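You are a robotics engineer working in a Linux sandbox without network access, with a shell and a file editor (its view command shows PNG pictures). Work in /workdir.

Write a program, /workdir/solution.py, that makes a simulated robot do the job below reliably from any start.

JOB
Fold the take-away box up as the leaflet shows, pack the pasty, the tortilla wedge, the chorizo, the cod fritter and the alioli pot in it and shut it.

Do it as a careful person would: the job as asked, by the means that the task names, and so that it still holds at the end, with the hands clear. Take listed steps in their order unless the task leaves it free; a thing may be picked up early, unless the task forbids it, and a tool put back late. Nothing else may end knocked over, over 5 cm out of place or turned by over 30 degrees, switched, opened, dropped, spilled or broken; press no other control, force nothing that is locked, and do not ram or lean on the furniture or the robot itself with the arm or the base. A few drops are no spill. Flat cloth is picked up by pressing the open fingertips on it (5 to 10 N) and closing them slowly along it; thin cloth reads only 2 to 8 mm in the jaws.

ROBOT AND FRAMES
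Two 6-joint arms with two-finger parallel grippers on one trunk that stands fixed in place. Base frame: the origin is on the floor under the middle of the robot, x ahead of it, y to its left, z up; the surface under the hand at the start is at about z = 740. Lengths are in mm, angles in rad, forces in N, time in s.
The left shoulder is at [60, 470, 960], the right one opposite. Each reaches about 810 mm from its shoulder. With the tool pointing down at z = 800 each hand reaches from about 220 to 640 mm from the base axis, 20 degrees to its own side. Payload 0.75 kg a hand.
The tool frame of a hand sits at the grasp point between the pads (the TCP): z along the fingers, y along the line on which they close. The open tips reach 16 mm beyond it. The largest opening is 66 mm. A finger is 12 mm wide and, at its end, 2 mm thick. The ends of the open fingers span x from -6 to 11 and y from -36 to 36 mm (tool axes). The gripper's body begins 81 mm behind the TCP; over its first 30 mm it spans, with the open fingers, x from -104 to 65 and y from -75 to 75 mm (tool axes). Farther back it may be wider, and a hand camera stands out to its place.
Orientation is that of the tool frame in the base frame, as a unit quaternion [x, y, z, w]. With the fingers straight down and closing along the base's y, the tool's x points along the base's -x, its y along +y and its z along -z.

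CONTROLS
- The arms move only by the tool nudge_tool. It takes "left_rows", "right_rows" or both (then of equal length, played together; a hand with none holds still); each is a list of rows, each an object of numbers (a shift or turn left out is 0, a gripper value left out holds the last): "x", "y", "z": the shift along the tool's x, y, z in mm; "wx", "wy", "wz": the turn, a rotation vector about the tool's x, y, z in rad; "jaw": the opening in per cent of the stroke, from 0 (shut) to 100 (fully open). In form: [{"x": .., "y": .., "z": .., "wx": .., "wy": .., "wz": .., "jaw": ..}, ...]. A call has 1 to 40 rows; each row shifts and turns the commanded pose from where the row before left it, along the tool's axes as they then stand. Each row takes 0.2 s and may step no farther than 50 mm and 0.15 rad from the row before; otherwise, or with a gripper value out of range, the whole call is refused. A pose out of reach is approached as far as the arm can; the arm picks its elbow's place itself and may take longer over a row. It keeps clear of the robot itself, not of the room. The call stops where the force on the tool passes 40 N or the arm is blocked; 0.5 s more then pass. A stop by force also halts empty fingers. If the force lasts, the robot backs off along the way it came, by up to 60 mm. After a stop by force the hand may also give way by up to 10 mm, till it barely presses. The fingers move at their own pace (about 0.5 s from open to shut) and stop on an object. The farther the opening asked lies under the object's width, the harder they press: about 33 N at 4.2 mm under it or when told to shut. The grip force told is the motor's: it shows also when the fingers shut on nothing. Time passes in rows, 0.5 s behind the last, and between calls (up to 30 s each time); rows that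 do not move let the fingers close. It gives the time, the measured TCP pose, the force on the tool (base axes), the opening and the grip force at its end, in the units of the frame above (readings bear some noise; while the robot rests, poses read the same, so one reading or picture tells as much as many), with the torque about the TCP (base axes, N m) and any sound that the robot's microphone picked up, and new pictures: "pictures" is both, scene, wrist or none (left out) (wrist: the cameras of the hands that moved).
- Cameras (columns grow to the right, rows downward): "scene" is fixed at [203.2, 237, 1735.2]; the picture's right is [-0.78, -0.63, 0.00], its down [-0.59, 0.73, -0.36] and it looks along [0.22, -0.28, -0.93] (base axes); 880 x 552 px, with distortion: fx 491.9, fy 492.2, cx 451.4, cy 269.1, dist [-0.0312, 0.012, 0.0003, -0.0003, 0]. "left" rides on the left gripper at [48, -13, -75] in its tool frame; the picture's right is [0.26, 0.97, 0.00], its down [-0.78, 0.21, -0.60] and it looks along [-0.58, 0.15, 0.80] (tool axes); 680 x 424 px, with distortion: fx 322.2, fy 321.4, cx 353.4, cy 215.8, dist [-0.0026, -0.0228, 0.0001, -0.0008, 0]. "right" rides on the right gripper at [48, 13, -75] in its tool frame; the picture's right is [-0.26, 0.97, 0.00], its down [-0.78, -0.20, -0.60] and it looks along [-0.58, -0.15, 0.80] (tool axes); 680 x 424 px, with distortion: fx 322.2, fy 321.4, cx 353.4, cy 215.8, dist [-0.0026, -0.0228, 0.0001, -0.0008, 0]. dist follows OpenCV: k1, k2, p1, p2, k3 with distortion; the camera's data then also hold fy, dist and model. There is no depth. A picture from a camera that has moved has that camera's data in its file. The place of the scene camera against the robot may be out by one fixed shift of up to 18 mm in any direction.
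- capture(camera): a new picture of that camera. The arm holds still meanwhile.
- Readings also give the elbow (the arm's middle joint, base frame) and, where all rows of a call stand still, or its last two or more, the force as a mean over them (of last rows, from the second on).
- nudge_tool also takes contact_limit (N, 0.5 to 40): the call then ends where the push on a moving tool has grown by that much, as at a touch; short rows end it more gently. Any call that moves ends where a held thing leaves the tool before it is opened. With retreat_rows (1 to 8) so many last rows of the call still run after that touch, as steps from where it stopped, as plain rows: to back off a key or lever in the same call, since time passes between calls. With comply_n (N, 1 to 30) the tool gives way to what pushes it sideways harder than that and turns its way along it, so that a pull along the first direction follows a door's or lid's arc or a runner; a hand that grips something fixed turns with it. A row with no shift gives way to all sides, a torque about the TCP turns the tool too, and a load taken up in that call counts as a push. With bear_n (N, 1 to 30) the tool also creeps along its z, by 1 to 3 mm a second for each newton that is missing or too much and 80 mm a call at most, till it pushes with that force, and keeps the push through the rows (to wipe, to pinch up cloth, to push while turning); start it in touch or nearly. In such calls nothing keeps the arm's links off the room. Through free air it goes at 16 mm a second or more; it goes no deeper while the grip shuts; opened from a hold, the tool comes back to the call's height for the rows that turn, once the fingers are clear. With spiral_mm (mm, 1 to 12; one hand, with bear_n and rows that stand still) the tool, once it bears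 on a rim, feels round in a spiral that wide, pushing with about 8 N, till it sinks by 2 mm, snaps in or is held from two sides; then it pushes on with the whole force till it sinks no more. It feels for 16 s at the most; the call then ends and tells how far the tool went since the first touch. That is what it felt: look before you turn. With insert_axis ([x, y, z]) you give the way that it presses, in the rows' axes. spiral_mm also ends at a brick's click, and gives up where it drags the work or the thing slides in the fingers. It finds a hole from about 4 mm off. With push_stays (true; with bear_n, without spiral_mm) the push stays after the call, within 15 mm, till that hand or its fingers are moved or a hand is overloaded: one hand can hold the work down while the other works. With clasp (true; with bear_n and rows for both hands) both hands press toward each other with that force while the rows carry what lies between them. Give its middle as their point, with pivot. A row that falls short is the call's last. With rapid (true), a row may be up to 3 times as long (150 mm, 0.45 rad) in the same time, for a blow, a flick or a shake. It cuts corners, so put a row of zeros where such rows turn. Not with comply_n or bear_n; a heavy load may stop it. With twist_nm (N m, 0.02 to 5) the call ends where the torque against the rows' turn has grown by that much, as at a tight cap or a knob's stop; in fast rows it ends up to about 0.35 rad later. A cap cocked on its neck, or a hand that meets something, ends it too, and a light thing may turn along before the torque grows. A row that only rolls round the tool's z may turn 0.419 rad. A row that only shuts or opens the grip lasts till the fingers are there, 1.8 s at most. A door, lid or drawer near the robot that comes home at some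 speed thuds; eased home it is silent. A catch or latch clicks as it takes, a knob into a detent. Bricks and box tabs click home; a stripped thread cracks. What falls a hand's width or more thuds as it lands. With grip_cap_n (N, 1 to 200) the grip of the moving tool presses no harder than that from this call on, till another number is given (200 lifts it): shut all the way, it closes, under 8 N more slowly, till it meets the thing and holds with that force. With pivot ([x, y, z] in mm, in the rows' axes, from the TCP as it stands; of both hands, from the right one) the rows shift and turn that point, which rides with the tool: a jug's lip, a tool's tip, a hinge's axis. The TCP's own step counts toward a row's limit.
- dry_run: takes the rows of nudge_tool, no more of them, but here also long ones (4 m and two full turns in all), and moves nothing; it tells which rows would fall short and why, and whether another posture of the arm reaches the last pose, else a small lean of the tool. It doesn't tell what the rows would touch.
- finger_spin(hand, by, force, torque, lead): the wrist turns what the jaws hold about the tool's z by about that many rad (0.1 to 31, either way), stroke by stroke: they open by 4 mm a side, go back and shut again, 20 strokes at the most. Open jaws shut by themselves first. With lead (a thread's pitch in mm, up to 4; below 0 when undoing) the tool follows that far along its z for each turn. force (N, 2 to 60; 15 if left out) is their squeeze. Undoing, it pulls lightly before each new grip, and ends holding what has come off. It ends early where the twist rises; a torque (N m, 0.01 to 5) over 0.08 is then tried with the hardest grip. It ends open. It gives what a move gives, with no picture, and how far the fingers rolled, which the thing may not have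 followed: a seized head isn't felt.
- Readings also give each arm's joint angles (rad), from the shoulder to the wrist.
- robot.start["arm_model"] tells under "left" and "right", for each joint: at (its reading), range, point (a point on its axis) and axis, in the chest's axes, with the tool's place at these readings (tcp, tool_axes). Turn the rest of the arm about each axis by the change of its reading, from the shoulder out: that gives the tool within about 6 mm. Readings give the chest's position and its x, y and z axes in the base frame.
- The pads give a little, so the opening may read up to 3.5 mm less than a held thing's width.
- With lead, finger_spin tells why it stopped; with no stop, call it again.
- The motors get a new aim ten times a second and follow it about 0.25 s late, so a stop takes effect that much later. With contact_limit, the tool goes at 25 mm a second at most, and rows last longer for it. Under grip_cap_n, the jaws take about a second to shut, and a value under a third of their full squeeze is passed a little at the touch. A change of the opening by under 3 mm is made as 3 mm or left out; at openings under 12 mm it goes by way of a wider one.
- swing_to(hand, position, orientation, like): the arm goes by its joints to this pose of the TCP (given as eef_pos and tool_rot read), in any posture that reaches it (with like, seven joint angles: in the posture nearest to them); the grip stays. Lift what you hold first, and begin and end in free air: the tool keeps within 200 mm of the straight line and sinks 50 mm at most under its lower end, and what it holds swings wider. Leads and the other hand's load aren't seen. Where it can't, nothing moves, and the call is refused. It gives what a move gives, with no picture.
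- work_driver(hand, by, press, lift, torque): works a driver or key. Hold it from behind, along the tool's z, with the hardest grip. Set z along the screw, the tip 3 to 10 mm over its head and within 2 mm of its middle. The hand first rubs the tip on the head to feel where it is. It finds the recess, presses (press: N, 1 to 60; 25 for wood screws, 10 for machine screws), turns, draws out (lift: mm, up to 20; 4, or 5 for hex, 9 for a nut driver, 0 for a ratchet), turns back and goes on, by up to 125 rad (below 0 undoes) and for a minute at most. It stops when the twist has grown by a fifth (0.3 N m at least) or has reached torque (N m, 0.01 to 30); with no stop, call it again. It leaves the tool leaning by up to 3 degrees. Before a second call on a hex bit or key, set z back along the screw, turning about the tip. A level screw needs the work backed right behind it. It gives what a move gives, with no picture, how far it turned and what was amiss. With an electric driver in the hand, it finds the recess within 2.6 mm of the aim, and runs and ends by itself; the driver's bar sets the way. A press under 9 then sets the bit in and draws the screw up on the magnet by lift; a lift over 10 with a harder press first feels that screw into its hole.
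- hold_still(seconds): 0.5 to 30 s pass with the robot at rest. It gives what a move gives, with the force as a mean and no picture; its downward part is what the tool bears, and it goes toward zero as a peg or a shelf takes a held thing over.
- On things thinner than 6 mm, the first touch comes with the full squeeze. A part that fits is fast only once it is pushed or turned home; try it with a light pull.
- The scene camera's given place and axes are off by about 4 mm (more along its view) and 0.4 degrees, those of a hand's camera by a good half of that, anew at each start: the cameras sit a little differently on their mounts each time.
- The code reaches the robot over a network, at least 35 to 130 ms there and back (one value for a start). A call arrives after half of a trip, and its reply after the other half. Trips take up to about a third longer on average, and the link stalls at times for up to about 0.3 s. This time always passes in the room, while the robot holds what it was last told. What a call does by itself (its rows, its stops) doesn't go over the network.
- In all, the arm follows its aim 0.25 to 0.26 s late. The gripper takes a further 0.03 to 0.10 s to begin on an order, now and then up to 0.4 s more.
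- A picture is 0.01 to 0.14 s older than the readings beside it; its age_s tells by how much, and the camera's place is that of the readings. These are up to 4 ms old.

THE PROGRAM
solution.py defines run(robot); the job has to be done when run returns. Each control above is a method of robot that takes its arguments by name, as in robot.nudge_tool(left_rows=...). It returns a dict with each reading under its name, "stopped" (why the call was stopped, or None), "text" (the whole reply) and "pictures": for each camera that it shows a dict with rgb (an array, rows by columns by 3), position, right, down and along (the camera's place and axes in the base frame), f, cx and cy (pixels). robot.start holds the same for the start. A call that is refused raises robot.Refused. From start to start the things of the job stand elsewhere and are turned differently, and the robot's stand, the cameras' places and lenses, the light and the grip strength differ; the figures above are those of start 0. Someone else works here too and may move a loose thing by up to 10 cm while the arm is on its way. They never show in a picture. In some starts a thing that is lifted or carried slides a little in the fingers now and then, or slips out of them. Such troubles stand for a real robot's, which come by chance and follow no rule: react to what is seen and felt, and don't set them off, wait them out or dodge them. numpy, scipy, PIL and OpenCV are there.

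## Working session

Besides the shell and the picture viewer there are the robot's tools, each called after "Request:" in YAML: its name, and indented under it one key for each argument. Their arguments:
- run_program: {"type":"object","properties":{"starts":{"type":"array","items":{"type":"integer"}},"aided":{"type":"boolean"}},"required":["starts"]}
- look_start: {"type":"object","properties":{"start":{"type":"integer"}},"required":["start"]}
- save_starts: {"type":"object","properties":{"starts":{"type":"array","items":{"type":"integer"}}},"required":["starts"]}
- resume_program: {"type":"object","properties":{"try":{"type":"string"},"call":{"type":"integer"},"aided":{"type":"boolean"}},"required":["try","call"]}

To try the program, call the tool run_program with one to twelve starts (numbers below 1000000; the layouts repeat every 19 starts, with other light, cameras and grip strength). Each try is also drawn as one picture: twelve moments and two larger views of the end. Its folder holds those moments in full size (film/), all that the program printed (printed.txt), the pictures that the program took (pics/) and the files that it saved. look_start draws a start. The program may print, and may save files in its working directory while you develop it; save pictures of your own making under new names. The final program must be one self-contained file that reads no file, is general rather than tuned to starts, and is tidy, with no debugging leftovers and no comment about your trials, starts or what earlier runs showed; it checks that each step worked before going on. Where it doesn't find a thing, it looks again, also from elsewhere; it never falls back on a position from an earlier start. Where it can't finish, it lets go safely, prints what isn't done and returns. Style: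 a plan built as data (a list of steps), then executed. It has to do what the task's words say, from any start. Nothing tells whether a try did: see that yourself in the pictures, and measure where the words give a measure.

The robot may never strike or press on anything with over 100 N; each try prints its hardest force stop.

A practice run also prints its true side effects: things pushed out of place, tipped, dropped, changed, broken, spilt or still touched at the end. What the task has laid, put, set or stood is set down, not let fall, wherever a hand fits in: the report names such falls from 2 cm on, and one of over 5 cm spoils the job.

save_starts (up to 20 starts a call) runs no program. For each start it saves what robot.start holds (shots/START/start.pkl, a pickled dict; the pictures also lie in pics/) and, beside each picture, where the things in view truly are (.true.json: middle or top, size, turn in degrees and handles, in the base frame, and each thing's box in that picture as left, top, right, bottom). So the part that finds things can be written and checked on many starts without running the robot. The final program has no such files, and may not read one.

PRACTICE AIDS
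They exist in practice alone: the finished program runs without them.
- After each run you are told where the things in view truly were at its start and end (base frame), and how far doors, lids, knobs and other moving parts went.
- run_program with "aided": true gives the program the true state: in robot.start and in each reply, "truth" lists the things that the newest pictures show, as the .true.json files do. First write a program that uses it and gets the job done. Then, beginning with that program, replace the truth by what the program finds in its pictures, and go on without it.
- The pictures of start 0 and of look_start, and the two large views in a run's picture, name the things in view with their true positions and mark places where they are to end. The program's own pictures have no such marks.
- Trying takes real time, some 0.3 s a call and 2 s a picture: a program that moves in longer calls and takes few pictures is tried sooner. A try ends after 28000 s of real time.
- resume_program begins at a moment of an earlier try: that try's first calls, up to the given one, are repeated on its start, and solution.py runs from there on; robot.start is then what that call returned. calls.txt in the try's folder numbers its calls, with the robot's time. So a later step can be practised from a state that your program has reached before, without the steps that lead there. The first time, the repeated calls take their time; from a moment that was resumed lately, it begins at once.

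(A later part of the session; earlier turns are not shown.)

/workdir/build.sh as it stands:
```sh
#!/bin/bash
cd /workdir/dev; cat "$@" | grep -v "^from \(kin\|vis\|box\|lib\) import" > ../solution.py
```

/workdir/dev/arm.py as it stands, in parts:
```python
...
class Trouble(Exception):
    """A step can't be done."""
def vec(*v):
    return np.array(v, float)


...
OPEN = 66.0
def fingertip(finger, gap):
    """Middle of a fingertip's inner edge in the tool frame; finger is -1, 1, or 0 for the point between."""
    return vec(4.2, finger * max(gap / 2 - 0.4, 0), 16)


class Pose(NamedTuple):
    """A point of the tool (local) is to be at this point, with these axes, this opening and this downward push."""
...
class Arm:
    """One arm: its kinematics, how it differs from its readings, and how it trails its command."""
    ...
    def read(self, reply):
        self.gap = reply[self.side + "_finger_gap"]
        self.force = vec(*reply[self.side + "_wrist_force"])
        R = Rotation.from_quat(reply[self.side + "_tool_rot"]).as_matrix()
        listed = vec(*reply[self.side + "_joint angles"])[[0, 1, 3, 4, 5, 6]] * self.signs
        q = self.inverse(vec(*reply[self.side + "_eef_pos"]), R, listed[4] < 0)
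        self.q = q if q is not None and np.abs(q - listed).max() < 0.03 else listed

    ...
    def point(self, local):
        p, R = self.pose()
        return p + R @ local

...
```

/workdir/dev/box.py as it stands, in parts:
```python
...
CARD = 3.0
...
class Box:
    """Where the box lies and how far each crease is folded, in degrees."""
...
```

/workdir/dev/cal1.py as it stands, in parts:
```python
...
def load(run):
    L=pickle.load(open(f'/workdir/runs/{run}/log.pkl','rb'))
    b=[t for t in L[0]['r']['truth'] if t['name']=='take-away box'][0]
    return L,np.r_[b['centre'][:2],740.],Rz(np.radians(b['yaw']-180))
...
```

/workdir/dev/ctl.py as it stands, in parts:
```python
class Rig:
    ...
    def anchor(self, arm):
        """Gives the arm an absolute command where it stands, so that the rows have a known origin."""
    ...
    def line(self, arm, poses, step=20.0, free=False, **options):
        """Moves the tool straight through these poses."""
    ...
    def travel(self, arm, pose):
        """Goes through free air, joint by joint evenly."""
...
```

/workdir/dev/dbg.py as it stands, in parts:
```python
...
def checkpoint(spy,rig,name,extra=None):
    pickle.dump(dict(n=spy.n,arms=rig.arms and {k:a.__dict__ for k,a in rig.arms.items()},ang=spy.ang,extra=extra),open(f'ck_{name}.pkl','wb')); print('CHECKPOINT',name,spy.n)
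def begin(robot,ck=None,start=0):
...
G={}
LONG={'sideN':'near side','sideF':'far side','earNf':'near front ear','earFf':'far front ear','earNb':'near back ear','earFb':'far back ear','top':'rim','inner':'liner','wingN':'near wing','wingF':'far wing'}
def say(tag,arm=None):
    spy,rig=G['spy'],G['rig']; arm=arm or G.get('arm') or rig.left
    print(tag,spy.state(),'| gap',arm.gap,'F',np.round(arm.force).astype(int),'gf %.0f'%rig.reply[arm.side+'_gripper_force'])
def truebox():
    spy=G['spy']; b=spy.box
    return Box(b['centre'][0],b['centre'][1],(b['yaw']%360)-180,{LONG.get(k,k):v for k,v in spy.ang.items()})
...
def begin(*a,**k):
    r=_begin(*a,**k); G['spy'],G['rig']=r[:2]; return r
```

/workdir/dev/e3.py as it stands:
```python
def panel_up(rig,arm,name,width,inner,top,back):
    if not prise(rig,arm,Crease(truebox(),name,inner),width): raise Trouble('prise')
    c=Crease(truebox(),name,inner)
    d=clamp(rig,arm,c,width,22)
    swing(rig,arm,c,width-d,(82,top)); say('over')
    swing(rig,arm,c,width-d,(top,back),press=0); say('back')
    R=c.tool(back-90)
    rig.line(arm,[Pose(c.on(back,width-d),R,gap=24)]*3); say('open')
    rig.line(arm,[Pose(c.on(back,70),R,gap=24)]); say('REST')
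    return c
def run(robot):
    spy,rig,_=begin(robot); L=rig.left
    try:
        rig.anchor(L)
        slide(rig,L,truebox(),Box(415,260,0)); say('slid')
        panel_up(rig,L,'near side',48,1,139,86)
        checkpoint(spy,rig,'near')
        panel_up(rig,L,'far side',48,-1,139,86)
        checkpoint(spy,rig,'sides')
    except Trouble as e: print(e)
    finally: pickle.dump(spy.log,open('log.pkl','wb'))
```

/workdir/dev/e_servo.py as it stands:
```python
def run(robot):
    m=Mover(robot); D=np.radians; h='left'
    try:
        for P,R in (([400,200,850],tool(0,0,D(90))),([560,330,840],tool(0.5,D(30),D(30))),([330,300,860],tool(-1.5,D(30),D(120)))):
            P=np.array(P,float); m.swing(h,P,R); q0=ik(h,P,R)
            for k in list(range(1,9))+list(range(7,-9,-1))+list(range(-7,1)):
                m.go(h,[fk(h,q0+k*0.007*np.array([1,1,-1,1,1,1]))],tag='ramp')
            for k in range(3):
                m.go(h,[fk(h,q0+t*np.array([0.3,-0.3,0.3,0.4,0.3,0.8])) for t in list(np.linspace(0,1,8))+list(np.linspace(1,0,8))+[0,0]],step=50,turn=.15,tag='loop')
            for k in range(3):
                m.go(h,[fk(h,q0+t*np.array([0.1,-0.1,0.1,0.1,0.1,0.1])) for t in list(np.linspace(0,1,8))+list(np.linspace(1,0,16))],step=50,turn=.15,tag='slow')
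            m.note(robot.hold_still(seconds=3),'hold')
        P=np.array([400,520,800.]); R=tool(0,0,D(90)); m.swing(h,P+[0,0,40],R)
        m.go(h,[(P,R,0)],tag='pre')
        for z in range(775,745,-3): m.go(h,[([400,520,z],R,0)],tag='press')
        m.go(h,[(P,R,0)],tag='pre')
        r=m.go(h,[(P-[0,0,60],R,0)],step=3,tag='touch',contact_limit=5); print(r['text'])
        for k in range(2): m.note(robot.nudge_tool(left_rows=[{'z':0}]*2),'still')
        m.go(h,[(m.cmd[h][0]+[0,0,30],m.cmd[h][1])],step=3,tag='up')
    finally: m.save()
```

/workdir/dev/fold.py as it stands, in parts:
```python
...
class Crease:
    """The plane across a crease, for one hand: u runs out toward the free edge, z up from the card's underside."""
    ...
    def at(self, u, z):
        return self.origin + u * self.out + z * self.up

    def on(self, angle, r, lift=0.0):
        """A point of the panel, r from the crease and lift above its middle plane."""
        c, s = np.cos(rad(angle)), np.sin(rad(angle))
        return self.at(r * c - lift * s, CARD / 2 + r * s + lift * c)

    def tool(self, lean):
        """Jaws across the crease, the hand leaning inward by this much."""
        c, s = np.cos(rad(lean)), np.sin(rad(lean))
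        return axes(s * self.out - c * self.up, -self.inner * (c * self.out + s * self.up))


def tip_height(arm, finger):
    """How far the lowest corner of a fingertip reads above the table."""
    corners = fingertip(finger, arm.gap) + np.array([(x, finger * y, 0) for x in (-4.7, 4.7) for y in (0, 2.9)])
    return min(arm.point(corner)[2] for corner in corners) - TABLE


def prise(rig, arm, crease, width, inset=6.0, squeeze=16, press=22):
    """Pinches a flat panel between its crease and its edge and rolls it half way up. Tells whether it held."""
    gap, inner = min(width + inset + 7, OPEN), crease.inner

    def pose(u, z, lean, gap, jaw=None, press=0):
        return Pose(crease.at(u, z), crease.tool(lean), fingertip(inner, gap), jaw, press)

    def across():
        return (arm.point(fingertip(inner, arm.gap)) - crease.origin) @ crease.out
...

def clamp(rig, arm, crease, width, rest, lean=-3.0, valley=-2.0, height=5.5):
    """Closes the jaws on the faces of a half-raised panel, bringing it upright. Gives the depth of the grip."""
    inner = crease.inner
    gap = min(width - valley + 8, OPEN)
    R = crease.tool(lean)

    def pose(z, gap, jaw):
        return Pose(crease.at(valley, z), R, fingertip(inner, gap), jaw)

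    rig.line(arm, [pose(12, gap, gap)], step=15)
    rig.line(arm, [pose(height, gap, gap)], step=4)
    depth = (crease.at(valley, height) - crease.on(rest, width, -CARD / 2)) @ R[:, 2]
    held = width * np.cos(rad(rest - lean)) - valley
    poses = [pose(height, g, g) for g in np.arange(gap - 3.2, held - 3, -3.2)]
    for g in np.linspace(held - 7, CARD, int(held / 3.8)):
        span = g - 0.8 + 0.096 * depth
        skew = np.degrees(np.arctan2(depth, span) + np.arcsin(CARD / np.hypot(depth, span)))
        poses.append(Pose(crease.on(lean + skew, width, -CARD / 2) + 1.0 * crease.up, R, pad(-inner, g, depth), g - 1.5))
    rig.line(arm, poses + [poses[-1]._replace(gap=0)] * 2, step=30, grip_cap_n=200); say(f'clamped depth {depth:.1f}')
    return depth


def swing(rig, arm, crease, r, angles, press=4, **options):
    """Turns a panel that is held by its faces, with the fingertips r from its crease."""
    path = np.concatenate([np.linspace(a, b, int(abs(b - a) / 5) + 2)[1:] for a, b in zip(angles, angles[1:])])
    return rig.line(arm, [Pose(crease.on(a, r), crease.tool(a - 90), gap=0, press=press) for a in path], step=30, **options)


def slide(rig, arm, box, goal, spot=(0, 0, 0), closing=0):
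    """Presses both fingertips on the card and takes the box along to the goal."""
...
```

```bash
cd /workdir/dev; cat > e4.py <<'EOF'
def trial(rig,arm,name,inner,press,cap,inset,rate,want,lev,width=48):
    crease=Crease(truebox(),name,inner); gap=min(width+inset+6,OPEN); spy=G['spy']; key={v:k for k,v in LONG.items()}[name]
    def pose(u, z, lean, gap, jaw=None, press=0): return Pose(crease.at(u, z), crease.tool(lean), fingertip(inner, gap), jaw, press)
    def tips():
        c=Crease(truebox(),name,inner)
        return ' '.join(f"{(arm.point(fingertip(f,arm.gap))-c.origin)@c.out:4.0f},{tip_height(arm,f)-z:.1f}" for f,z in ((inner,card),(-inner,table)))
    if not lev:
        rig.line(arm, [pose(-inset, 14, -7, gap,gap)], step=12)
        rig.line(arm, [pose(-inset, 6.5, -7, gap), pose(-inset, 7.5, -7, gap, press=12)], step=3)
        table = tip_height(arm, -inner)
        rig.line(arm, [pose(-inset, 3.5, -3, gap, press=12), pose(-inset, 3.5, 1, gap, press=20)], step=5)
        lev+=[table,tip_height(arm, inner)]; print('lev',np.round(lev,1))
    table,card=lev; lean=-np.degrees((card-table-1.0)/gap)
    rig.line(arm,[pose(-inset,14,lean,gap,gap)],step=20,grip_cap_n=200)
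    rig.line(arm,[pose(-inset,card-1.5,lean,gap),pose(-inset,card,lean,gap,press=press)],step=3); a=tips()
    rig.line(arm,[pose(-inset,card,lean,gap,0,press)]*6,grip_cap_n=cap); b=tips(); held=arm.gap; gf=rig.reply['left_gripper_force']
    u=-inset+(gap-held)/2; hs=[]
    for k in range(3):
        h=tip_height(arm,-inner)-table-(tip_height(arm,inner)-card)
        if h<want+0.2: break
        lean-=np.degrees((h-want)/held); rig.line(arm,[pose(u,card,lean,held,0,press)]); hs.append(tips())
    rig.line(arm,[pose(u,card,l,held,0,press) for l in np.linspace(lean,7,int(9/rate)+1)[1:]]); c=tips()
    print(f'{name[:1]} P{press} c{cap} r{rate} w{want}|{a}|{b} g{gf:.0f}|{len(hs)}{hs[-1] if hs else ""}|{c} -> {spy.ang.get(key,0):.1f}')
    rig.line(arm,[pose(u,card+1,7,held,gap,0)]*3+[pose(u,14,7,gap,gap,0)],step=30,grip_cap_n=200)
def run(robot):
    spy,rig,_=begin(robot); L=rig.left
    try:
        rig.anchor(L)
        slide(rig,L,truebox(),Box(425,260,0)); say('slid')
        for name,inner in (('near side',1),('far side',-1)):
          rig.travel(L,Pose(Crease(truebox(),name,inner).at(20,50),Crease(truebox(),name,inner).tool(0))); lev=[]
          for press,cap,rate,want in [(22,12,3,0.1),(22,12,3,0.1),(22,8,3,0.1),(22,8,3,0.1),(22,16,3,0.1),(22,16,3,0.1),(22,12,1,0.1),(22,12,4.4,0.5),(22,12,3,-0.3),(14,8,3,0.1),(22,5,3,0.1)]:
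            trial(rig,L,name,inner,press,cap,12,rate,want,lev)
          rig.line(L,[Pose(Crease(truebox(),name,inner).at(20,50),Crease(truebox(),name,inner).tool(0))])
    except Trouble as e: print(e)
    finally: pickle.dump(spy.log,open('log.pkl','wb'))
EOF
../build.sh arm.py ctl.py box.py fold.py dbg.py e4.py
```

```text
(no output)
```

Request:
run_program:
  starts: [0]
  aided: true

```text
start 0: the program ran to its end; ended at 201 s after 91 calls; force stops 0; side effects: none; picture: runs/023_start0/film.png
truly, at the start (base frame, mm): take-away box middle [458.0, 229.0, 741.0], turned 180.0 degrees; pasty middle [328.0, -305.0, 754.0], turned -86.0 degrees; take-away box inside top [458.0, 227.0, 743.0], turned 180.0 degrees; tortilla wedge middle [390.0, -305.0, 757.0], turned -90.0 degrees; chorizo middle [452.0, -305.0, 756.0], turned -96.0 degrees; cod fritter middle [510.0, -305.0, 758.0], turned -82.0 degrees; alioli pot middle [572.0, -305.0, 759.0], turned -90.0 degrees; black order tray middle [450.0, -305.0, 746.0], turned -90.0 degrees; take-away box right back ear middle [338.0, 104.0, 741.0], turned to 0.0 degrees (shut 90.0, open 0.0); take-away box right lid wing middle [347.0, -20.0, 741.0], turned to 0.0 degrees (shut 90.0, open 0.0); take-away box lid flap middle [458.0, -133.0, 741.0], turned to 0.0 degrees (shut 90.0, open 0.0); take-away box back wall middle [458.0, 103.0, 741.0], turned to -0.0 degrees (shut 90.0, open 0.0); take-away box lid middle [458.0, -17.0, 741.0], turned to 0.0 degrees (shut 90.0, open 0.0); take-away box right side middle [338.0, 229.0, 741.0], turned to 0.0 degrees (shut 90.0, open 0.0); take-away box left lid wing middle [569.0, -21.0, 741.0], turned to 0.0 degrees (shut 90.0, open 0.0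); take-away box left back ear middle [578.0, 104.0, 741.0], turned to 0.0 degrees (shut 90.0, open 0.0)
truly, at the end (base frame, mm): take-away box middle [474.0, 244.0, 742.0], turned 180.0 degrees; pasty middle [328.0, -305.0, 754.0], turned -86.0 degrees; take-away box inside top [474.0, 242.0, 743.0], turned 180.0 degrees; tortilla wedge middle [390.0, -305.0, 757.0], turned -90.0 degrees; chorizo middle [452.0, -305.0, 756.0], turned -96.0 degrees; cod fritter middle [510.0, -305.0, 758.0], turned -82.0 degrees; alioli pot middle [572.0, -305.0, 759.0], turned -90.0 degrees; take-away box left side middle [595.0, 243.0, 742.0], turned to 0.0 degrees (shut 90.0, open 0.0); take-away box left back ear middle [593.0, 118.0, 742.0], turned to 0.0 degrees (shut 90.0, open 0.0); take-away box left front ear middle [595.0, 371.0, 742.0], turned to 0.0 degrees (shut 90.0, open 0.0); take-away box back wall middle [473.0, 118.0, 742.0], turned to 0.0 degrees (shut 90.0, open 0.0); take-away box front wall middle [475.0, 370.0, 742.0], turned to 0.1 degrees (shut 90.0, open 0.0); take-away box wall top middle [475.0, 397.0, 742.0], turned to -0.0 degrees (shut 90.0, open 0.0); box leaflet middle [738.0, 71.0, 873.0], turned -93.0 degrees; take-away box inner wall middle [475.0, 424.0, 742.0], turned to -0.0 degrees (shut 90.0, open 0.0); take-away box right side middle [353.0, 245.0, 742.0], turned to 0.8 degrees (shut 90.0, open 0.0)
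truly, parts that move: take-away box right back ear turns from 90 (shut) to 0 (open) degrees: 0 at the start, 0 to 0.3 on the way, 0.3 at the end; take-away box right lid wing turns from 90 (shut) to 0 (open) degrees: 0 at the start, 0 to 0 on the way, 0 at the end; take-away box lid flap turns from 90 (shut) to 0 (open) degrees: 0 at the start, 0 to 0 on the way, 0 at the end; take-away box back wall turns from 90 (shut) to 0 (open) degrees: -0 at the start, -0 to -0 on the way, 0 at the end; take-away box lid turns from 90 (shut) to 0 (open) degrees: 0 at the start, 0 to 0 on the way, 0 at the end; take-away box right side turns from 90 (shut) to 0 (open) degrees: 0 at the start, 0 to 12.2 on the way, 0.8 at the end; take-away box left lid wing turns from 90 (shut) to 0 (open) degrees: 0 at the start, 0 to 0 on the way, 0 at the end; take-away box left back ear turns from 90 (shut) to 0 (open) degrees: 0 at the start, 0 to 0 on the way, 0 at the end
slid #6 box [432, 252, 742] y-178 t0  | gap 66.1 F [ 0  0 -5] gf 0
lev [0.3 3.4]
n P22 c12 r3 w0.1| -11,0.2   54,1.2| -11,0.0   48,1.2 g10|3  -5,0.2   48,0.4|  -5,-0.2   47,10.0 -> 11.8
n P22 c12 r3 w0.1| -12,-0.1   54,0.9| -11,0.0   47,1.2 g10|3  -5,0.2   47,0.4|  -5,-0.2   46,9.9 -> 11.7
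n P22 c8 r3 w0.1| -12,0.1   53,1.1| -12,0.2   47,1.2 g9|1 -11,-0.2   47,0.1| -11,-0.1   46,10.1 -> 11.8
n P22 c8 r3 w0.1| -14,-0.0   51,0.8| -14,-0.0   47,0.8 g6|1 -14,0.1   47,0.4| -12,0.1   43,10.0 -> 0.0
n P22 c16 r3 w0.1| -13,0.2   53,1.0| -11,0.1   47,1.3 g16|3   3,-0.2   47,0.1|   3,-0.1   47,9.0 -> 10.5
n P22 c16 r3 w0.1| -12,0.3   53,1.2| -11,0.2   47,1.3 g15|3   3,-0.1   48,0.4|   3,-0.1   47,8.8 -> 10.1
n P22 c12 r1 w0.1| -13,0.3   52,1.2| -13,0.2   48,1.1 g10|3  -6,0.2   47,0.6|  -6,-0.1   46,9.7 -> 11.1
n P22 c12 r4.4 w0.5| -13,0.2   52,1.1| -12,0.3   48,1.3 g10|1 -10,0.1   48,0.6| -11,0.1   39,9.5 -> 0.0
n P22 c12 r3 w-0.3| -13,0.0   53,1.0| -13,0.3   47,1.4 g10|2  -8,0.3   47,0.1|  -8,0.0   46,10.2 -> 12.2
n P14 c8 r3 w0.1| -12,0.3   53,1.1| -11,0.2   48,1.2 g5|3  -0,0.1   47,0.5|  -0,0.2   47,9.6 -> 10.5
n P22 c5 r3 w0.1| -14,0.2   51,1.0| -14,0.1   48,1.1 g4|1 -14,0.3   48,0.3| -13,0.3   34,9.0 -> 0.8
the left hand can't reach [558. 244. 754.]
```

```bash
cd /workdir/dev
python3 - <<'EOF'
s=open('e4.py').read()
s=s.replace("def trial(rig,arm,name,inner,press,cap,inset,rate,want,lev,width=48):","def trial(rig,arm,name,inner,press,cap,inset,rate,want,h0,lev,width=48):")
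s=s.replace("card-table-1.0","card-table-h0").replace("for k in range(3):","for k in range(2):")
s=s.replace("|{c} ->","|{c} F{arm.force[2]:.0f} ->")
s=s.replace("rig.line(arm,[pose(u,card+1,7,held,gap,0)]*3+[pose(u,14,7,gap,gap,0)],step=30,grip_cap_n=200)","rig.line(arm,[pose(u,card+2,7,held,None,0),pose(u,card+6,7,held,None,0)]+[pose(u,14,7,held,gap,0)]*2,step=30,grip_cap_n=200)")
s=s[:s.index('def run')]+'''def run(robot):
    spy,rig,_=begin(robot); L=rig.left
    try:
        rig.anchor(L)
        slide(rig,L,truebox(),Box(415,260,0)); say('slid')
        for name,inner in (('far side',-1),('near side',1)):
          rig.travel(L,Pose(Crease(truebox(),name,inner).at(20,50),Crease(truebox(),name,inner).tool(0))); lev=[]
          for press,cap,rate,want,h0 in [(22,12,3,0.0,1),(22,12,3,0.0,1),(22,16,3,0.0,1),(22,12,1,0.0,1),(26,12,3,0.0,1),(22,12,1.5,9,-0.3),(22,12,1.5,9,-0.3),(22,12,1.5,9,-0.7),(22,12,1.5,9,-0.7),(22,12,0.7,9,-0.7),(22,12,0.7,9,-1.2),(22,9,0.7,9,-0.7)][0 if inner<0 else 5:]:
            trial(rig,L,name,inner,press,cap,12,rate,want,h0,lev)
          rig.line(L,[Pose(Crease(truebox(),name,inner).at(20,50),Crease(truebox(),name,inner).tool(0))]); say('end')
    except Trouble as e: print(e)
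    finally: pickle.dump(spy.log,open('log.pkl','wb'))
'''
open('e4.py','w').write(s)
EOF
../build.sh arm.py ctl.py box.py fold.py dbg.py e4.py
```

```text
(no output)
```

Request:
run_program:
  starts: [0]
  aided: true

```text
start 0: the program ran to its end; ended at 306 s after 117 calls; force stops 1, the hardest at 40 N; side effects: none; picture: runs/024_start0/film.png
truly, at the start (base frame, mm): take-away box middle [458.0, 229.0, 741.0], turned 180.0 degrees; pasty middle [328.0, -305.0, 754.0], turned -86.0 degrees; take-away box inside top [458.0, 227.0, 743.0], turned 180.0 degrees; tortilla wedge middle [390.0, -305.0, 757.0], turned -90.0 degrees; chorizo middle [452.0, -305.0, 756.0], turned -96.0 degrees; cod fritter middle [510.0, -305.0, 758.0], turned -82.0 degrees; alioli pot middle [572.0, -305.0, 759.0], turned -90.0 degrees; black order tray middle [450.0, -305.0, 746.0], turned -90.0 degrees; take-away box right back ear middle [338.0, 104.0, 741.0], turned to 0.0 degrees (shut 90.0, open 0.0); take-away box right lid wing middle [347.0, -20.0, 741.0], turned to 0.0 degrees (shut 90.0, open 0.0); take-away box lid flap middle [458.0, -133.0, 741.0], turned to 0.0 degrees (shut 90.0, open 0.0); take-away box back wall middle [458.0, 103.0, 741.0], turned to -0.0 degrees (shut 90.0, open 0.0); take-away box lid middle [458.0, -17.0, 741.0], turned to 0.0 degrees (shut 90.0, open 0.0); take-away box right side middle [338.0, 229.0, 741.0], turned to 0.0 degrees (shut 90.0, open 0.0); take-away box left lid wing middle [569.0, -21.0, 741.0], turned to 0.0 degrees (shut 90.0, open 0.0); take-away box left back ear middle [578.0, 104.0, 741.0], turned to 0.0 degrees (shut 90.0, open 0.0)
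truly, at the end (base frame, mm): take-away box middle [370.0, 246.0, 741.0], turned -169.0 degrees; pasty middle [328.0, -305.0, 754.0], turned -86.0 degrees; take-away box inside top [370.0, 244.0, 743.0], turned -169.0 degrees; tortilla wedge middle [390.0, -305.0, 757.0], turned -90.0 degrees; chorizo middle [452.0, -305.0, 756.0], turned -96.0 degrees; cod fritter middle [510.0, -305.0, 758.0], turned -82.0 degrees; alioli pot middle [572.0, -305.0, 759.0], turned -90.0 degrees; take-away box right side middle [251.0, 223.0, 742.0], turned to 0.4 degrees (shut 90.0, open 0.0); take-away box right back ear middle [275.0, 100.0, 742.0], turned to 0.3 degrees (shut 90.0, open 0.0); take-away box right front ear middle [228.0, 349.0, 742.0], turned to 0.3 degrees (shut 90.0, open 0.0); take-away box back wall middle [393.0, 122.0, 742.0], turned to 0.0 degrees (shut 90.0, open 0.0); take-away box front wall middle [347.0, 369.0, 742.0], turned to 0.0 degrees (shut 90.0, open 0.0); take-away box wall top middle [342.0, 396.0, 742.0], turned to -0.0 degrees (shut 90.0, open 0.0); take-away box inner wall middle [337.0, 423.0, 742.0], turned to -0.0 degrees (shut 90.0, open 0.0); take-away box left side middle [489.0, 268.0, 742.0], turned to 0.1 degrees (shut 90.0, open 0.0); take-away box right lid wing middle [307.0, -20.0, 742.0], turned to 0.0 degrees (shut 90.0, open 0.0)
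truly, parts that move: take-away box right back ear turns from 90 (shut) to 0 (open) degrees: 0 at the start, 0 to 0.3 on the way, 0.3 at the end; take-away box right lid wing turns from 90 (shut) to 0 (open) degrees: 0 at the start, 0 to 0 on the way, 0 at the end; take-away box lid flap turns from 90 (shut) to 0 (open) degrees: 0 at the start, 0 to 0 on the way, 0 at the end; take-away box back wall turns from 90 (shut) to 0 (open) degrees: -0 at the start, -0 to -0 on the way, 0 at the end; take-away box lid turns from 90 (shut) to 0 (open) degrees: 0 at the start, 0 to 0 on the way, 0 at the end; take-away box right side turns from 90 (shut) to 0 (open) degrees: 0 at the start, 0 to 13.9 on the way, 0.4 at the end; take-away box left lid wing turns from 90 (shut) to 0 (open) degrees: 0 at the start, 0 to 0 on the way, 0 at the end; take-away box left back ear turns from 90 (shut) to 0 (open) degrees: 0 at the start, 0 to 0.5 on the way, 0.5 at the end
slid #6 box [426, 252, 742] y-178 t0  | gap 66.1 F [ 0  0 -5] gf 0
lev [1.4 3.9]
f P22 c12 r3 w0.0| -11,-0.0   54,0.8| -10,-0.3   48,0.2 g10|1 -10,-0.2   48,-0.3| -11,-0.1   46,9.3 F14 -> 10.1
f P22 c12 r3 w0.0| -13,0.1   53,0.9| -12,-0.3   46,0.2 g10|1 -12,-0.2   46,-0.2| -12,0.1   46,9.5 F12 -> 11.2
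f P22 c16 r3 w0.0|  -8,0.2   56,1.9|  -7,-0.2   47,0.9 g16|2  -2,-0.1   47,0.2|   5,0.1   27,5.3 F11 -> 0.0
f P22 c12 r1 w0.0|  -8,-0.1   56,1.4|  -8,0.1   47,0.9 g10|1  -8,0.1   47,0.3|  -8,-0.0   46,9.2 F10 -> 10.8
f P26 c12 r3 w0.0| -11,-0.2   54,1.1| -11,-0.0   47,0.8 g10|1 -11,0.0   47,-0.0| -11,-0.0   45,9.4 F12 -> 11.4
f P22 c12 r1.5 w9|  -9,-0.0   56,0.1|  -9,-0.1   47,-0.2 g10|0| -10,-0.0   46,9.3 F11 -> 11.2
f P22 c12 r1.5 w9| -10,-0.2   55,-0.2|  -9,-0.2   47,-0.2 g10|0|  -9,0.0   46,9.3 F10 -> 11.1
f P22 c12 r1.5 w9| -10,0.3   55,-0.0|  -8,0.1   47,-0.0 g10|0|  -7,0.1   46,9.1 F10 -> 10.6
f P22 c12 r1.5 w9|  -9,0.1   56,-0.0|  -8,-0.3   47,-0.4 g10|0|  -9,0.1   46,9.7 F9 -> 11.4
f P22 c12 r0.7 w9|  -9,-0.0   56,-0.1|  -9,-0.1   47,-0.2 g10|0|  -7,0.2   46,9.4 F10 -> 10.8
f P22 c12 r0.7 w9|  -8,0.3   56,-0.4|  -5,0.0   47,-0.1 g10|0|  -3,0.2   46,9.4 F11 -> 10.8
f P22 c9 r0.7 w9|  -9,-0.1   56,-0.1|  -9,-0.1   47,-0.2 g7|0|  -9,0.2   46,9.6 F10 -> 10.2
end #77 box [435, 243, 742] y-172 t0  | gap 65.5 F [-11   6   1] gf 0
lev [-0.1  3.4]
n P22 c12 r1.5 w9| -13,0.0   52,-0.1| -11,-0.3   48,-0.1 g10|0| -11,-0.2   47,10.8 F22 -> 12.7
n P22 c12 r1.5 w9| -11,0.0   54,0.1| -10,-0.0   47,0.1 g10|0| -10,-0.2   46,10.6 F20 -> 12.5
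n P22 c12 r1.5 w9| -12,0.6   53,0.0|  -5,-0.4   47,0.0 g9|0|  -5,-0.1   47,10.3 F22 -> 12.0
n P22 c12 r1.5 w9| -11,0.6   54,0.0|  -4,-0.1   48,0.2 g10|0|  -4,-0.3   47,10.0 F24 -> 11.8
n P22 c12 r0.7 w9| -12,0.5   53,-0.2|  -5,-0.1   47,0.1 g10|0|  -5,-0.5   46,9.9 F23 -> 11.9
n P22 c12 r0.7 w9| -12,-0.2   53,-1.7| -11,-0.5   48,-1.3 g10|0| -11,-0.4   47,10.7 F20 -> 13.9
stop: stopped in row 1 (left hand): the force on the tool passed its limit at 40 N (the readings are from after the stop); the commanded pose is now the measured one
n P22 c9 r0.7 w9|  -7,-0.1   58,-1.2|  -6,-0.3   52,-1.0 g6|0|  -4,-0.2   28,7.3 F8 -> 1.1
end #117 box [370, 246, 741] y-169 t0  | gap 65.8 F [ 6 -6 -4] gf 0
```

```bash
cd /workdir/dev
python3 - <<'EOF'
s=open('fold.py').read()
a=s.index('def prise('); b=s.index('def clamp(')
s=s[:a]+'''def prise(rig, arm, crease, width, inset=12.0, press=22):
    """Pinches a flat panel between its crease and its edge and rolls it half way up. Tells whether it held."""
    gap, inner = min(width + inset + 6, OPEN), crease.inner

    def pose(u, z, lean, gap, jaw=None, press=0):
        return Pose(crease.at(u, z), crease.tool(lean), fingertip(inner, gap), jaw, press)

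    def across(finger=inner):
        return (arm.point(fingertip(finger, arm.gap)) - crease.origin) @ crease.out

    rig.travel(arm, pose(-inset, 65, -7, gap, gap))
    rig.line(arm, [pose(-inset, 14, -7, gap)], step=12)
    rig.line(arm, [pose(-inset, 6.5, -7, gap), pose(-inset, 7.5, -7, gap, press=14)], step=3)
    table = tip_height(arm, -inner)
    rig.line(arm, [pose(-inset, 3.5, -3, gap, press=14), pose(-inset, 3.5, 1, gap, press=18)], step=5)
    card = tip_height(arm, inner)
    level = -np.degrees((card - table + 0.6) / gap); say(f'table {table:.1f} card {card:.1f} level {level:.1f}')
    for top in (20, 48, 48, 48):
        rig.line(arm, [pose(-inset, card, level, gap, press=press)], step=8)
        rig.line(arm, [pose(-inset, card, level, gap, 0, press)] * 6, grip_cap_n=12)
        held = arm.gap; say(f'pinch u {across():.1f} {across(-inner):.1f} h {tip_height(arm,-inner)-table:.1f} {tip_height(arm,inner)-card:.1f}')
        u = across()
        rig.line(arm, [pose(u, card, lean, held, 0, press) for lean in level + vec(1.5, 3, 4.5, 7.5, 10.5)])
        rig.line(arm, [pose(u, card, top, held, 0, press)], step=8, grip_cap_n=16); say(f'rolled u {across():.1f}')
        ok = arm.gap > width - 6
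        back = top * 0.45 if ok else top
        u, held = across(), arm.gap
        rig.line(arm, [pose(u, card, back, held, None, 8)], step=15, grip_cap_n=10)
        rig.line(arm, [pose(u, card, back, g, g, 6) for g in np.linspace(held, gap, 4)[1:]], grip_cap_n=200); say(f'let go u {across():.1f}')
        rig.line(arm, [pose(u, card + 3, back, gap), pose(-inset, card + 4, level, gap)], step=15)
        if ok and top > 40:
            return True
        rig.line(arm, [pose(-inset, card - 1.5, level, gap)], step=3)
    return False


'''+s[b:]
open('fold.py','w').write(s)
EOF
sed -i 's/Box(415,260,0)/Box(420,265,0)/' e3.py; ../build.sh arm.py ctl.py box.py fold.py dbg.py e3.py
```

```text
(no output)
```

Request:
run_program:
  starts: [0]
  aided: true

```text
start 0: the program ran to its end; ended at 86 s after 42 calls; force stops 3, the hardest at 47 N; side effects: tapas box right side is still touched; picture: runs/025_start0/film.png
truly, at the start (base frame, mm): take-away box middle [458.0, 229.0, 741.0], turned 180.0 degrees; pasty middle [328.0, -305.0, 754.0], turned -86.0 degrees; take-away box inside top [458.0, 227.0, 743.0], turned 180.0 degrees; tortilla wedge middle [390.0, -305.0, 757.0], turned -90.0 degrees; chorizo middle [452.0, -305.0, 756.0], turned -96.0 degrees; cod fritter middle [510.0, -305.0, 758.0], turned -82.0 degrees; alioli pot middle [572.0, -305.0, 759.0], turned -90.0 degrees; black order tray middle [450.0, -305.0, 746.0], turned -90.0 degrees; take-away box right back ear middle [338.0, 104.0, 741.0], turned to 0.0 degrees (shut 90.0, open 0.0); take-away box right lid wing middle [347.0, -20.0, 741.0], turned to 0.0 degrees (shut 90.0, open 0.0); take-away box lid flap middle [458.0, -133.0, 741.0], turned to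 0.0 degrees (shut 90.0, open 0.0); take-away box back wall middle [458.0, 103.0, 741.0], turned to -0.0 degrees (shut 90.0, open 0.0); take-away box lid middle [458.0, -17.0, 741.0], turned to 0.0 degrees (shut 90.0, open 0.0); take-away box right side middle [338.0, 229.0, 741.0], turned to 0.0 degrees (shut 90.0, open 0.0); take-away box left lid wing middle [569.0, -21.0, 741.0], turned to 0.0 degrees (shut 90.0, open 0.0); take-away box left back ear middle [578.0, 104.0, 741.0], turned to 0.0 degrees (shut 90.0, open 0.0)
truly, at the end (base frame, mm): take-away box middle [411.0, 264.0, 742.0], turned -177.0 degrees; pasty middle [328.0, -305.0, 754.0], turned -86.0 degrees; take-away box inside top [412.0, 262.0, 743.0], turned -177.0 degrees; tortilla wedge middle [390.0, -305.0, 757.0], turned -90.0 degrees; chorizo middle [452.0, -305.0, 756.0], turned -96.0 degrees; cod fritter middle [510.0, -305.0, 758.0], turned -82.0 degrees; alioli pot middle [572.0, -305.0, 759.0], turned -90.0 degrees; take-away box right side middle [291.0, 259.0, 741.0], turned to -0.0 degrees (shut 90.0, open 0.0); take-away box right back ear middle [297.0, 134.0, 742.0], turned to 0.9 degrees (shut 90.0, open 0.0); take-away box right front ear middle [285.0, 386.0, 742.0], turned to 0.8 degrees (shut 90.0, open 0.0); take-away box back wall middle [417.0, 138.0, 741.0], turned to -0.0 degrees (shut 90.0, open 0.0); take-away box front wall middle [406.0, 390.0, 742.0], turned to 0.1 degrees (shut 90.0, open 0.0); take-away box wall top middle [405.0, 417.0, 742.0], turned to -0.0 degrees (shut 90.0, open 0.0); take-away box left side middle [532.0, 270.0, 742.0], turned to 0.0 degrees (shut 90.0, open 0.0); take-away box inner wall middle [403.0, 444.0, 742.0], turned to -0.0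 degrees (shut 90.0, open 0.0); take-away box right lid wing middle [312.0, 10.0, 742.0], turned to 0.0 degrees (shut 90.0, open 0.0)
truly, parts that move: take-away box right back ear turns from 90 (shut) to 0 (open) degrees: 0 at the start, 0 to 0.9 on the way, 0.9 at the end; take-away box right lid wing turns from 90 (shut) to 0 (open) degrees: 0 at the start, 0 to 0 on the way, 0 at the end; take-away box lid flap turns from 90 (shut) to 0 (open) degrees: 0 at the start, 0 to 0 on the way, 0 at the end; take-away box back wall turns from 90 (shut) to 0 (open) degrees: -0 at the start, -0 to -0 on the way, -0 at the end; take-away box lid turns from 90 (shut) to 0 (open) degrees: 0 at the start, 0 to 0 on the way, 0 at the end; take-away box right side turns from 90 (shut) to 0 (open) degrees: 0 at the start, -0.1 to 12.5 on the way, -0 at the end; take-away box left lid wing turns from 90 (shut) to 0 (open) degrees: 0 at the start, 0 to 0 on the way, 0 at the end; take-away box left back ear turns from 90 (shut) to 0 (open) degrees: 0 at the start, 0 to 0 on the way, 0 at the end
slid #6 box [429, 256, 742] y-178 t0  | gap 66.1 F [ 0  1 -6] gf 0
table 0.3 card 3.5 level -3.2 #10 box [429, 256, 741] y-178 t0  | gap 65.8 F [-5  4 20] gf 0
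pinch u -6.5 49.5 h 0.1 0.1 #12 box [427, 256, 741] y-178 t0  | gap 56.8 F [ 2 -3 12] gf 10
rolled u 10.0 #14 box [417, 258, 741] y-177 t0  | gap 21.6 F [ 0  2 11] gf 0
let go u 6.4 #16 box [421, 257, 741] y-177 t0  | gap 65.8 F [ 9 -5  0] gf 0
stop: stopped in row 1 (left hand): the force on the tool passed its limit at 47 N (the readings are from after the stop); the commanded pose is now the measured one
pinch u 5.8 52.0 h 2.5 1.2 #20 box [421, 257, 741] y-177 t0  | gap 47.0 F [ 0 -1  6] gf 1
rolled u 21.8 #22 box [417, 259, 742] y-177 t0  | gap 0.0 F [-8  5  5] gf 26
let go u 17.3 #24 box [415, 259, 742] y-177 t0  | gap 65.8 F [10 -5 -4] gf 0
stop: stopped in row 1 (left hand): the force on the tool passed its limit at 46 N (the readings are from after the stop); the commanded pose is now the measured one
pinch u 17.6 48.4 h 2.9 0.9 #28 box [415, 259, 741] y-177 t0  | gap 31.6 F [0 0 6] gf 1
rolled u 27.6 #30 box [412, 262, 742] y-177 t0  | gap 0.0 F [-8  4  4] gf 0
let go u 22.9 #32 box [410, 264, 742] y-177 t0  | gap 65.8 F [ 9 -4 -5] gf 0
stop: stopped in row 1 (left hand): the force on the tool passed its limit at 44 N (the readings are from after the stop); the commanded pose is now the measured one
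pinch u 13.1 48.7 h 2.7 1.1 #36 box [410, 263, 741] y-177 t0  | gap 36.4 F [ 0 -1  6] gf 1
rolled u 25.1 #38 box [409, 265, 742] y-178 t0  | gap 0.0 F [-7  4  4] gf 4
let go u 20.5 #40 box [412, 264, 741] y-177 t0  | gap 66.1 F [ 9 -4 -5] gf 0
prise
```

```bash
cd /workdir; cat > dev/lg.py <<'EOF'
exec(open('/workdir/dev/arm.py').read())
import pickle,sys
np.set_printoptions(precision=1,suppress=True,linewidth=200)
run=sys.argv[1]; side=sys.argv[4] if len(sys.argv)>4 else 'left'; s=int(run.split('start')[1])
L=pickle.load(open(f'/workdir/runs/{run}/log.pkl','rb')); st=pickle.load(open(f'/workdir/shots/{s%19}/start.pkl','rb'))
a=Arm(side,st); E=pickle.load(open('/workdir/dev/errs.pkl','rb'))
if s in E: a.errors=E[s][side]
for i in range(int(sys.argv[2]),int(sys.argv[3])+1):
    n,k,r=L[i-1]
    if side+'_eef_pos' not in r: continue
    a.read(r); g=a.gap; b=[t for t in r.get('truth',[]) if t['name']=='take-away box']
    print(i,a.point(fingertip(1,g)),a.point(fingertip(-1,g)),'F',a.force,'g',g,r[side+'_gripper_force'], len(k.get(side+'_rows',[])),b and b[0]['centre'][:2],'STOP' if r['stopped'] else '')
EOF
python3 dev/lg.py 025_start0 8 20
```

```text
8 [344.7 253.1 755.8] [280.  250.9 747.8] F [ 2.1 -2.5  3.4] g 66.1 0.0 5 [429.0, 256.0] 
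9 [342.9 254.  748.2] [279.2 251.6 740.7] F [ 2.4 -1.6 15.8] g 65.0 0.1 5 [429.0, 256.0] 
10 [344.3 254.2 743.5] [279.4 251.9 744.9] F [-4.9  4.2 19.7] g 65.8 0.1 6 [429.0, 256.0] 
11 [344.1 254.2 743.5] [279.  251.1 740.3] F [ 4.9 -2.1 11.4] g 66.1 0.0 2 [429.0, 256.0] 
12 [339.  253.6 743.6] [283.1 251.5 740.6] F [ 2.4 -2.7 11.6] g 56.8 9.9 6 [427.0, 256.0] 
13 [339.1 253.6 743.7] [284.1 251.4 750.6] F [-4.5  3.8 23. ] g 56.3 9.9 5 [427.0, 256.0] 
14 [322.4 255.5 744.2] [302.9 254.6 751.5] F [ 0.   1.5 10.9] g 21.6 0.0 5 [417.0, 258.0] 
15 [314.3 252.9 745.4] [314.3 252.9 745.4] F [-1.3  0.8  2.4] g 0.0 16.7 2 [414.0, 259.0] 
16 [326.2 251.8 744.1] [264.9 249.6 765.6] F [ 8.8 -4.7 -0.1] g 65.8 0.2 3 [421.0, 257.0] 
17 [344.9 252.6 747.8] [280.  250.3 744.2] F [ 5.1 -5.7 -5.1] g 65.8 0.1 6 [421.0, 257.0] 
18 [345.4 252.  747. ] [280.6 250.1 743. ] F [-3.2  3.4 17.6] g 65.8 0.1 2 [421.0, 257.0] 
19 [344.6 252.2 746.7] [280.5 250.3 743. ] F [ 1.6 -0.5 29.6] g 65.0 0.1 4 [421.0, 257.0] 
20 [326.8 251.4 744.7] [280.6 250.1 743. ] F [ 0.5 -0.6  5.8] g 47.0 0.9 6 [421.0, 257.0] STOP
```

```bash
cd /workdir/dev; python3 - <<'EOF'
s=open('fold.py').read()
a=s.index('def prise('); b=s.index('def clamp(')
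s=s[:a]+'''def prise(rig, arm, crease, width, top, inset=7.0, press=24, squeeze=18):
    """Pinches a low panel between its crease and its edge and rolls it up. Tells whether it held."""
    inner, wide, gap = crease.inner, min(width + 20, OPEN), width + inset

    def outside(u, z, lean, gap, press=0):
        return Pose(crease.at(u, z), crease.tool(lean), fingertip(-inner, gap), gap, press)

    def inside(u, lean, gap, jaw, press):
        return Pose(crease.at(u, card), crease.tool(lean), fingertip(inner, gap), jaw, press)

    def across(finger=inner):
        return (arm.point(fingertip(finger, arm.gap)) - crease.origin) @ crease.out

    card = CARD
    rig.travel(arm, outside(width + 7, 45, -6, wide))
    rig.line(arm, [outside(width + 7, 7, -6, wide)], step=12, grip_cap_n=200)
    rig.line(arm, [outside(width + 7, -1, -6, wide), outside(width + 7, 0, -6, wide, 14)], step=3)
    table = tip_height(arm, -inner)
    rig.line(arm, [inside(width + 8 - wide, lean, wide, None, 16) for lean in (-3, 0.5)], step=5)
    card = tip_height(arm, inner)
    level = -np.degrees((card - table + 0.5) / gap)
    rig.line(arm, [outside(width + 7, table, level - 2, wide, 10)]
             + [outside(width + 7 - 11 * t, table, level - 2, wide + (gap - wide) * t, 10) for t in (1 / 3, 2 / 3, 1)], step=5)
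    rig.line(arm, [outside(width - 4, table, level, gap, press)], step=3)
    rig.line(arm, [outside(width - 4, table, level, gap, press)._replace(gap=0)] * 4, grip_cap_n=12)
    held = arm.gap; say(f'lev {table:.1f} {card:.1f} pinch u {across():.1f} {across(-inner):.1f} h {tip_height(arm,-inner)-table:.1f} {tip_height(arm,inner)-card:.1f}')
    u = across()
    rig.line(arm, [inside(u, lean, held, 0, press) for lean in level + vec(1.5, 3, 5)])
    rig.line(arm, [inside(u, level + 5, held, 0, press)] * 2, grip_cap_n=squeeze); say(f'  firm u {across():.1f} {across(-inner):.1f}')
    rig.line(arm, [inside(u, level + top, held, 0, press if top < 30 else 14)], step=8); say(f'  rolled u {across():.1f}')
    ok = arm.gap > width - 6
    back = level + (top * 0.45 if ok else top)
    held = arm.gap
    if ok and top > 30:
        rig.line(arm, [inside(u, back, held, None, 8)], step=15, grip_cap_n=10)
    rig.line(arm, [inside(u, back, g, g, 4) for g in np.linspace(held, wide, 4)[1:]], grip_cap_n=200)
    rig.line(arm, [Pose(crease.at(u, z), crease.tool(lean), fingertip(inner, wide)) for z, lean in ((10, back), (45, 0))], step=15); say('  up')
    return ok


'''+s[b:]
open('fold.py','w').write(s)
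EOF
cat > e3.py <<'EOF'
def panel_up(rig,arm,name,width,inner,top,back,shift=(0,-30,0)):
    for k in range(4):
        b=truebox(); rest=b.folds.get(name,0)
        if rest>18: break
        prise(rig,arm,Crease(b,name,inner,shift),width,20 if rest<2 else 50)
    else: raise Trouble('prise')
    c=Crease(truebox(),name,inner,shift)
    d=clamp(rig,arm,c,width,rest)
    swing(rig,arm,c,width-d,(82,top)); say('over')
    swing(rig,arm,c,width-d,(top,back),press=0)
    R=c.tool(back-90)
    rig.line(arm,[Pose(c.on(back,width-d),R,gap=24)]*3)
    rig.line(arm,[Pose(c.on(back,70),R,gap=24)]); say('REST')
    return c
def which(robot):
    c=[t for t in robot.start['truth'] if t['name']=='take-away box'][0]['centre']
    for s in (0,13,16):
        if np.allclose(pickle.load(open(f'/workdir/shots/{s}/start.pkl','rb'))['left_eef_pos'],robot.start['left_eef_pos'],atol=3): return s
def run(robot):
    spy,rig,_=begin(robot,start=which(robot)); L=rig.left
    try:
        rig.anchor(L)
        slide(rig,L,truebox(),Box(420,265,0)); say('slid')
        panel_up(rig,L,'near side',48,1,139,86)
        checkpoint(spy,rig,'near')
        panel_up(rig,L,'far side',48,-1,139,86)
        checkpoint(spy,rig,'sides')
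    except Trouble as e: print(e)
    finally: pickle.dump(spy.log,open('log.pkl','wb'))
EOF
../build.sh arm.py ctl.py box.py fold.py dbg.py e3.py; python3 -c "
import pickle
for s in (0,13,16):
    d=pickle.load(open(f'/workdir/shots/{s}/start.pkl','rb')); print(d['left_eef_pos'],d['right_eef_pos'])"
```

```text
[284.6, 47.1, 1051.6] [477.7, -366.3, 999.6]
[325.2, 136.6, 1032.2] [278.9, -72.7, 1046.8]
[348.7, 51.2, 1033.8] [435.8, -373.3, 983.4]
```

Request:
run_program:
  starts: [0]
  aided: true

```text
start 0: the program ran to its end; ended at 107 s after 54 calls; force stops 0; side effects: none; picture: runs/026_start0/film.png
truly, at the start (base frame, mm): take-away box middle [458.0, 229.0, 741.0], turned 180.0 degrees; pasty middle [328.0, -305.0, 754.0], turned -86.0 degrees; take-away box inside top [458.0, 227.0, 743.0], turned 180.0 degrees; tortilla wedge middle [390.0, -305.0, 757.0], turned -90.0 degrees; chorizo middle [452.0, -305.0, 756.0], turned -96.0 degrees; cod fritter middle [510.0, -305.0, 758.0], turned -82.0 degrees; alioli pot middle [572.0, -305.0, 759.0], turned -90.0 degrees; black order tray middle [450.0, -305.0, 746.0], turned -90.0 degrees; take-away box right back ear middle [338.0, 104.0, 741.0], turned to 0.0 degrees (shut 90.0, open 0.0); take-away box right lid wing middle [347.0, -20.0, 741.0], turned to 0.0 degrees (shut 90.0, open 0.0); take-away box lid flap middle [458.0, -133.0, 741.0], turned to 0.0 degrees (shut 90.0, open 0.0); take-away box back wall middle [458.0, 103.0, 741.0], turned to -0.0 degrees (shut 90.0, open 0.0); take-away box lid middle [458.0, -17.0, 741.0], turned to 0.0 degrees (shut 90.0, open 0.0); take-away box right side middle [338.0, 229.0, 741.0], turned to 0.0 degrees (shut 90.0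, open 0.0); take-away box left lid wing middle [569.0, -21.0, 741.0], turned to 0.0 degrees (shut 90.0, open 0.0); take-away box left back ear middle [578.0, 104.0, 741.0], turned to 0.0 degrees (shut 90.0, open 0.0)
truly, at the end (base frame, mm): take-away box middle [431.0, 261.0, 742.0], turned -176.0 degrees; pasty middle [328.0, -305.0, 754.0], turned -86.0 degrees; take-away box inside top [431.0, 259.0, 743.0], turned -176.0 degrees; tortilla wedge middle [390.0, -305.0, 757.0], turned -90.0 degrees; chorizo middle [452.0, -305.0, 756.0], turned -96.0 degrees; cod fritter middle [510.0, -305.0, 758.0], turned -82.0 degrees; alioli pot middle [572.0, -305.0, 759.0], turned -90.0 degrees; take-away box right side middle [311.0, 252.0, 742.0], turned to 0.5 degrees (shut 90.0, open 0.0); take-away box right back ear middle [320.0, 127.0, 742.0], turned to 0.1 degrees (shut 90.0, open 0.0); take-away box right front ear middle [302.0, 379.0, 742.0], turned to 0.1 degrees (shut 90.0, open 0.0); take-away box back wall middle [440.0, 135.0, 741.0], turned to -0.0 degrees (shut 90.0, open 0.0); take-away box front wall middle [422.0, 386.0, 742.0], turned to 0.1 degrees (shut 90.0, open 0.0); take-away box right lid wing middle [338.0, 4.0, 742.0], turned to 0.0 degrees (shut 90.0, open 0.0); take-away box wall top middle [420.0, 413.0, 742.0], turned to 0.0 degrees (shut 90.0, open 0.0); take-away box inner wall middle [418.0, 440.0, 742.0], turned to -0.0 degrees (shut 90.0, open 0.0); take-away box lid middle [448.0, 15.0, 741.0], turned to 0.0 degrees (shut 90.0, open 0.0)
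truly, parts that move: take-away box right back ear turns from 90 (shut) to 0 (open) degrees: 0 at the start, 0 to 0.1 on the way, 0.1 at the end; take-away box right lid wing turns from 90 (shut) to 0 (open) degrees: 0 at the start, 0 to 0 on the way, 0 at the end; take-away box lid flap turns from 90 (shut) to 0 (open) degrees: 0 at the start, 0 to 0 on the way, 0 at the end; take-away box back wall turns from 90 (shut) to 0 (open) degrees: -0 at the start, -0 to -0 on the way, -0 at the end; take-away box lid turns from 90 (shut) to 0 (open) degrees: 0 at the start, 0 to 0 on the way, 0 at the end; take-away box right side turns from 90 (shut) to 0 (open) degrees: 0 at the start, 0 to 5.2 on the way, 0.5 at the end; take-away box left lid wing turns from 90 (shut) to 0 (open) degrees: 0 at the start, 0 to 0 on the way, 0 at the end; take-away box left back ear turns from 90 (shut) to 0 (open) degrees: 0 at the start, 0 to 0 on the way, 0 at the end
slid #6 box [429, 256, 742] y-178 t0  | gap 66.1 F [ 0  0 -5] gf 0
lev 0.3 3.3 pinch u -3.2 46.9 h -0.2 -0.2 #13 box [429, 257, 741] y-178 t0  | gap 51.0 F [-7  2 26] gf 10
  firm u -3.2 47.0 #15 box [429, 257, 741] y-178 t0 sideN=5 | gap 51.0 F [-3  2 23] gf 16
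  rolled u 8.3 #16 box [422, 259, 741] y-178 t0  | gap 20.2 F [ 5 -2 10] gf 0
  up #18 box [428, 257, 742] y-177 t0  | gap 65.8 F [ 6 -6 -4] gf 0
lev -0.0 3.5 pinch u -2.0 48.3 h -0.2 -0.5 #25 box [427, 257, 741] y-177 t0  | gap 51.2 F [-10   6  30] gf 10
  firm u -2.2 47.9 #27 box [427, 257, 741] y-177 t0 sideN=5 | gap 51.0 F [-4  3 22] gf 16
  rolled u 8.2 #28 box [421, 260, 741] y-177 t0  | gap 23.8 F [ 1  1 16] gf 0
  up #30 box [424, 259, 742] y-177 t0  | gap 66.1 F [ 6 -6 -5] gf 0
lev 0.1 3.5 pinch u -2.0 48.3 h -0.0 -0.2 #37 box [423, 259, 741] y-176 t0  | gap 51.2 F [-8  5 27] gf 10
  firm u -2.1 48.1 #39 box [423, 259, 741] y-176 t0 sideN=5 | gap 51.0 F [-2  2 20] gf 16
  rolled u 9.5 #40 box [416, 261, 741] y-176 t0  | gap 21.0 F [ 5 -3  9] gf 0
  up #42 box [425, 260, 742] y-177 t0  | gap 66.1 F [ 5 -5 -4] gf 0
lev -0.0 3.4 pinch u -1.5 47.2 h -0.1 -0.4 #49 box [425, 261, 741] y-177 t0  | gap 49.6 F [-10   6  24] gf 10
  firm u -1.5 47.0 #51 box [425, 261, 741] y-177 t0 sideN=5 | gap 49.3 F [-4  3 23] gf 16
  rolled u 8.5 #52 box [420, 262, 742] y-177 t0  | gap 24.1 F [ 1  1 12] gf 0
  up #54 box [431, 261, 742] y-176 t0  | gap 65.5 F [ 7 -6 -3] gf 0
prise
```

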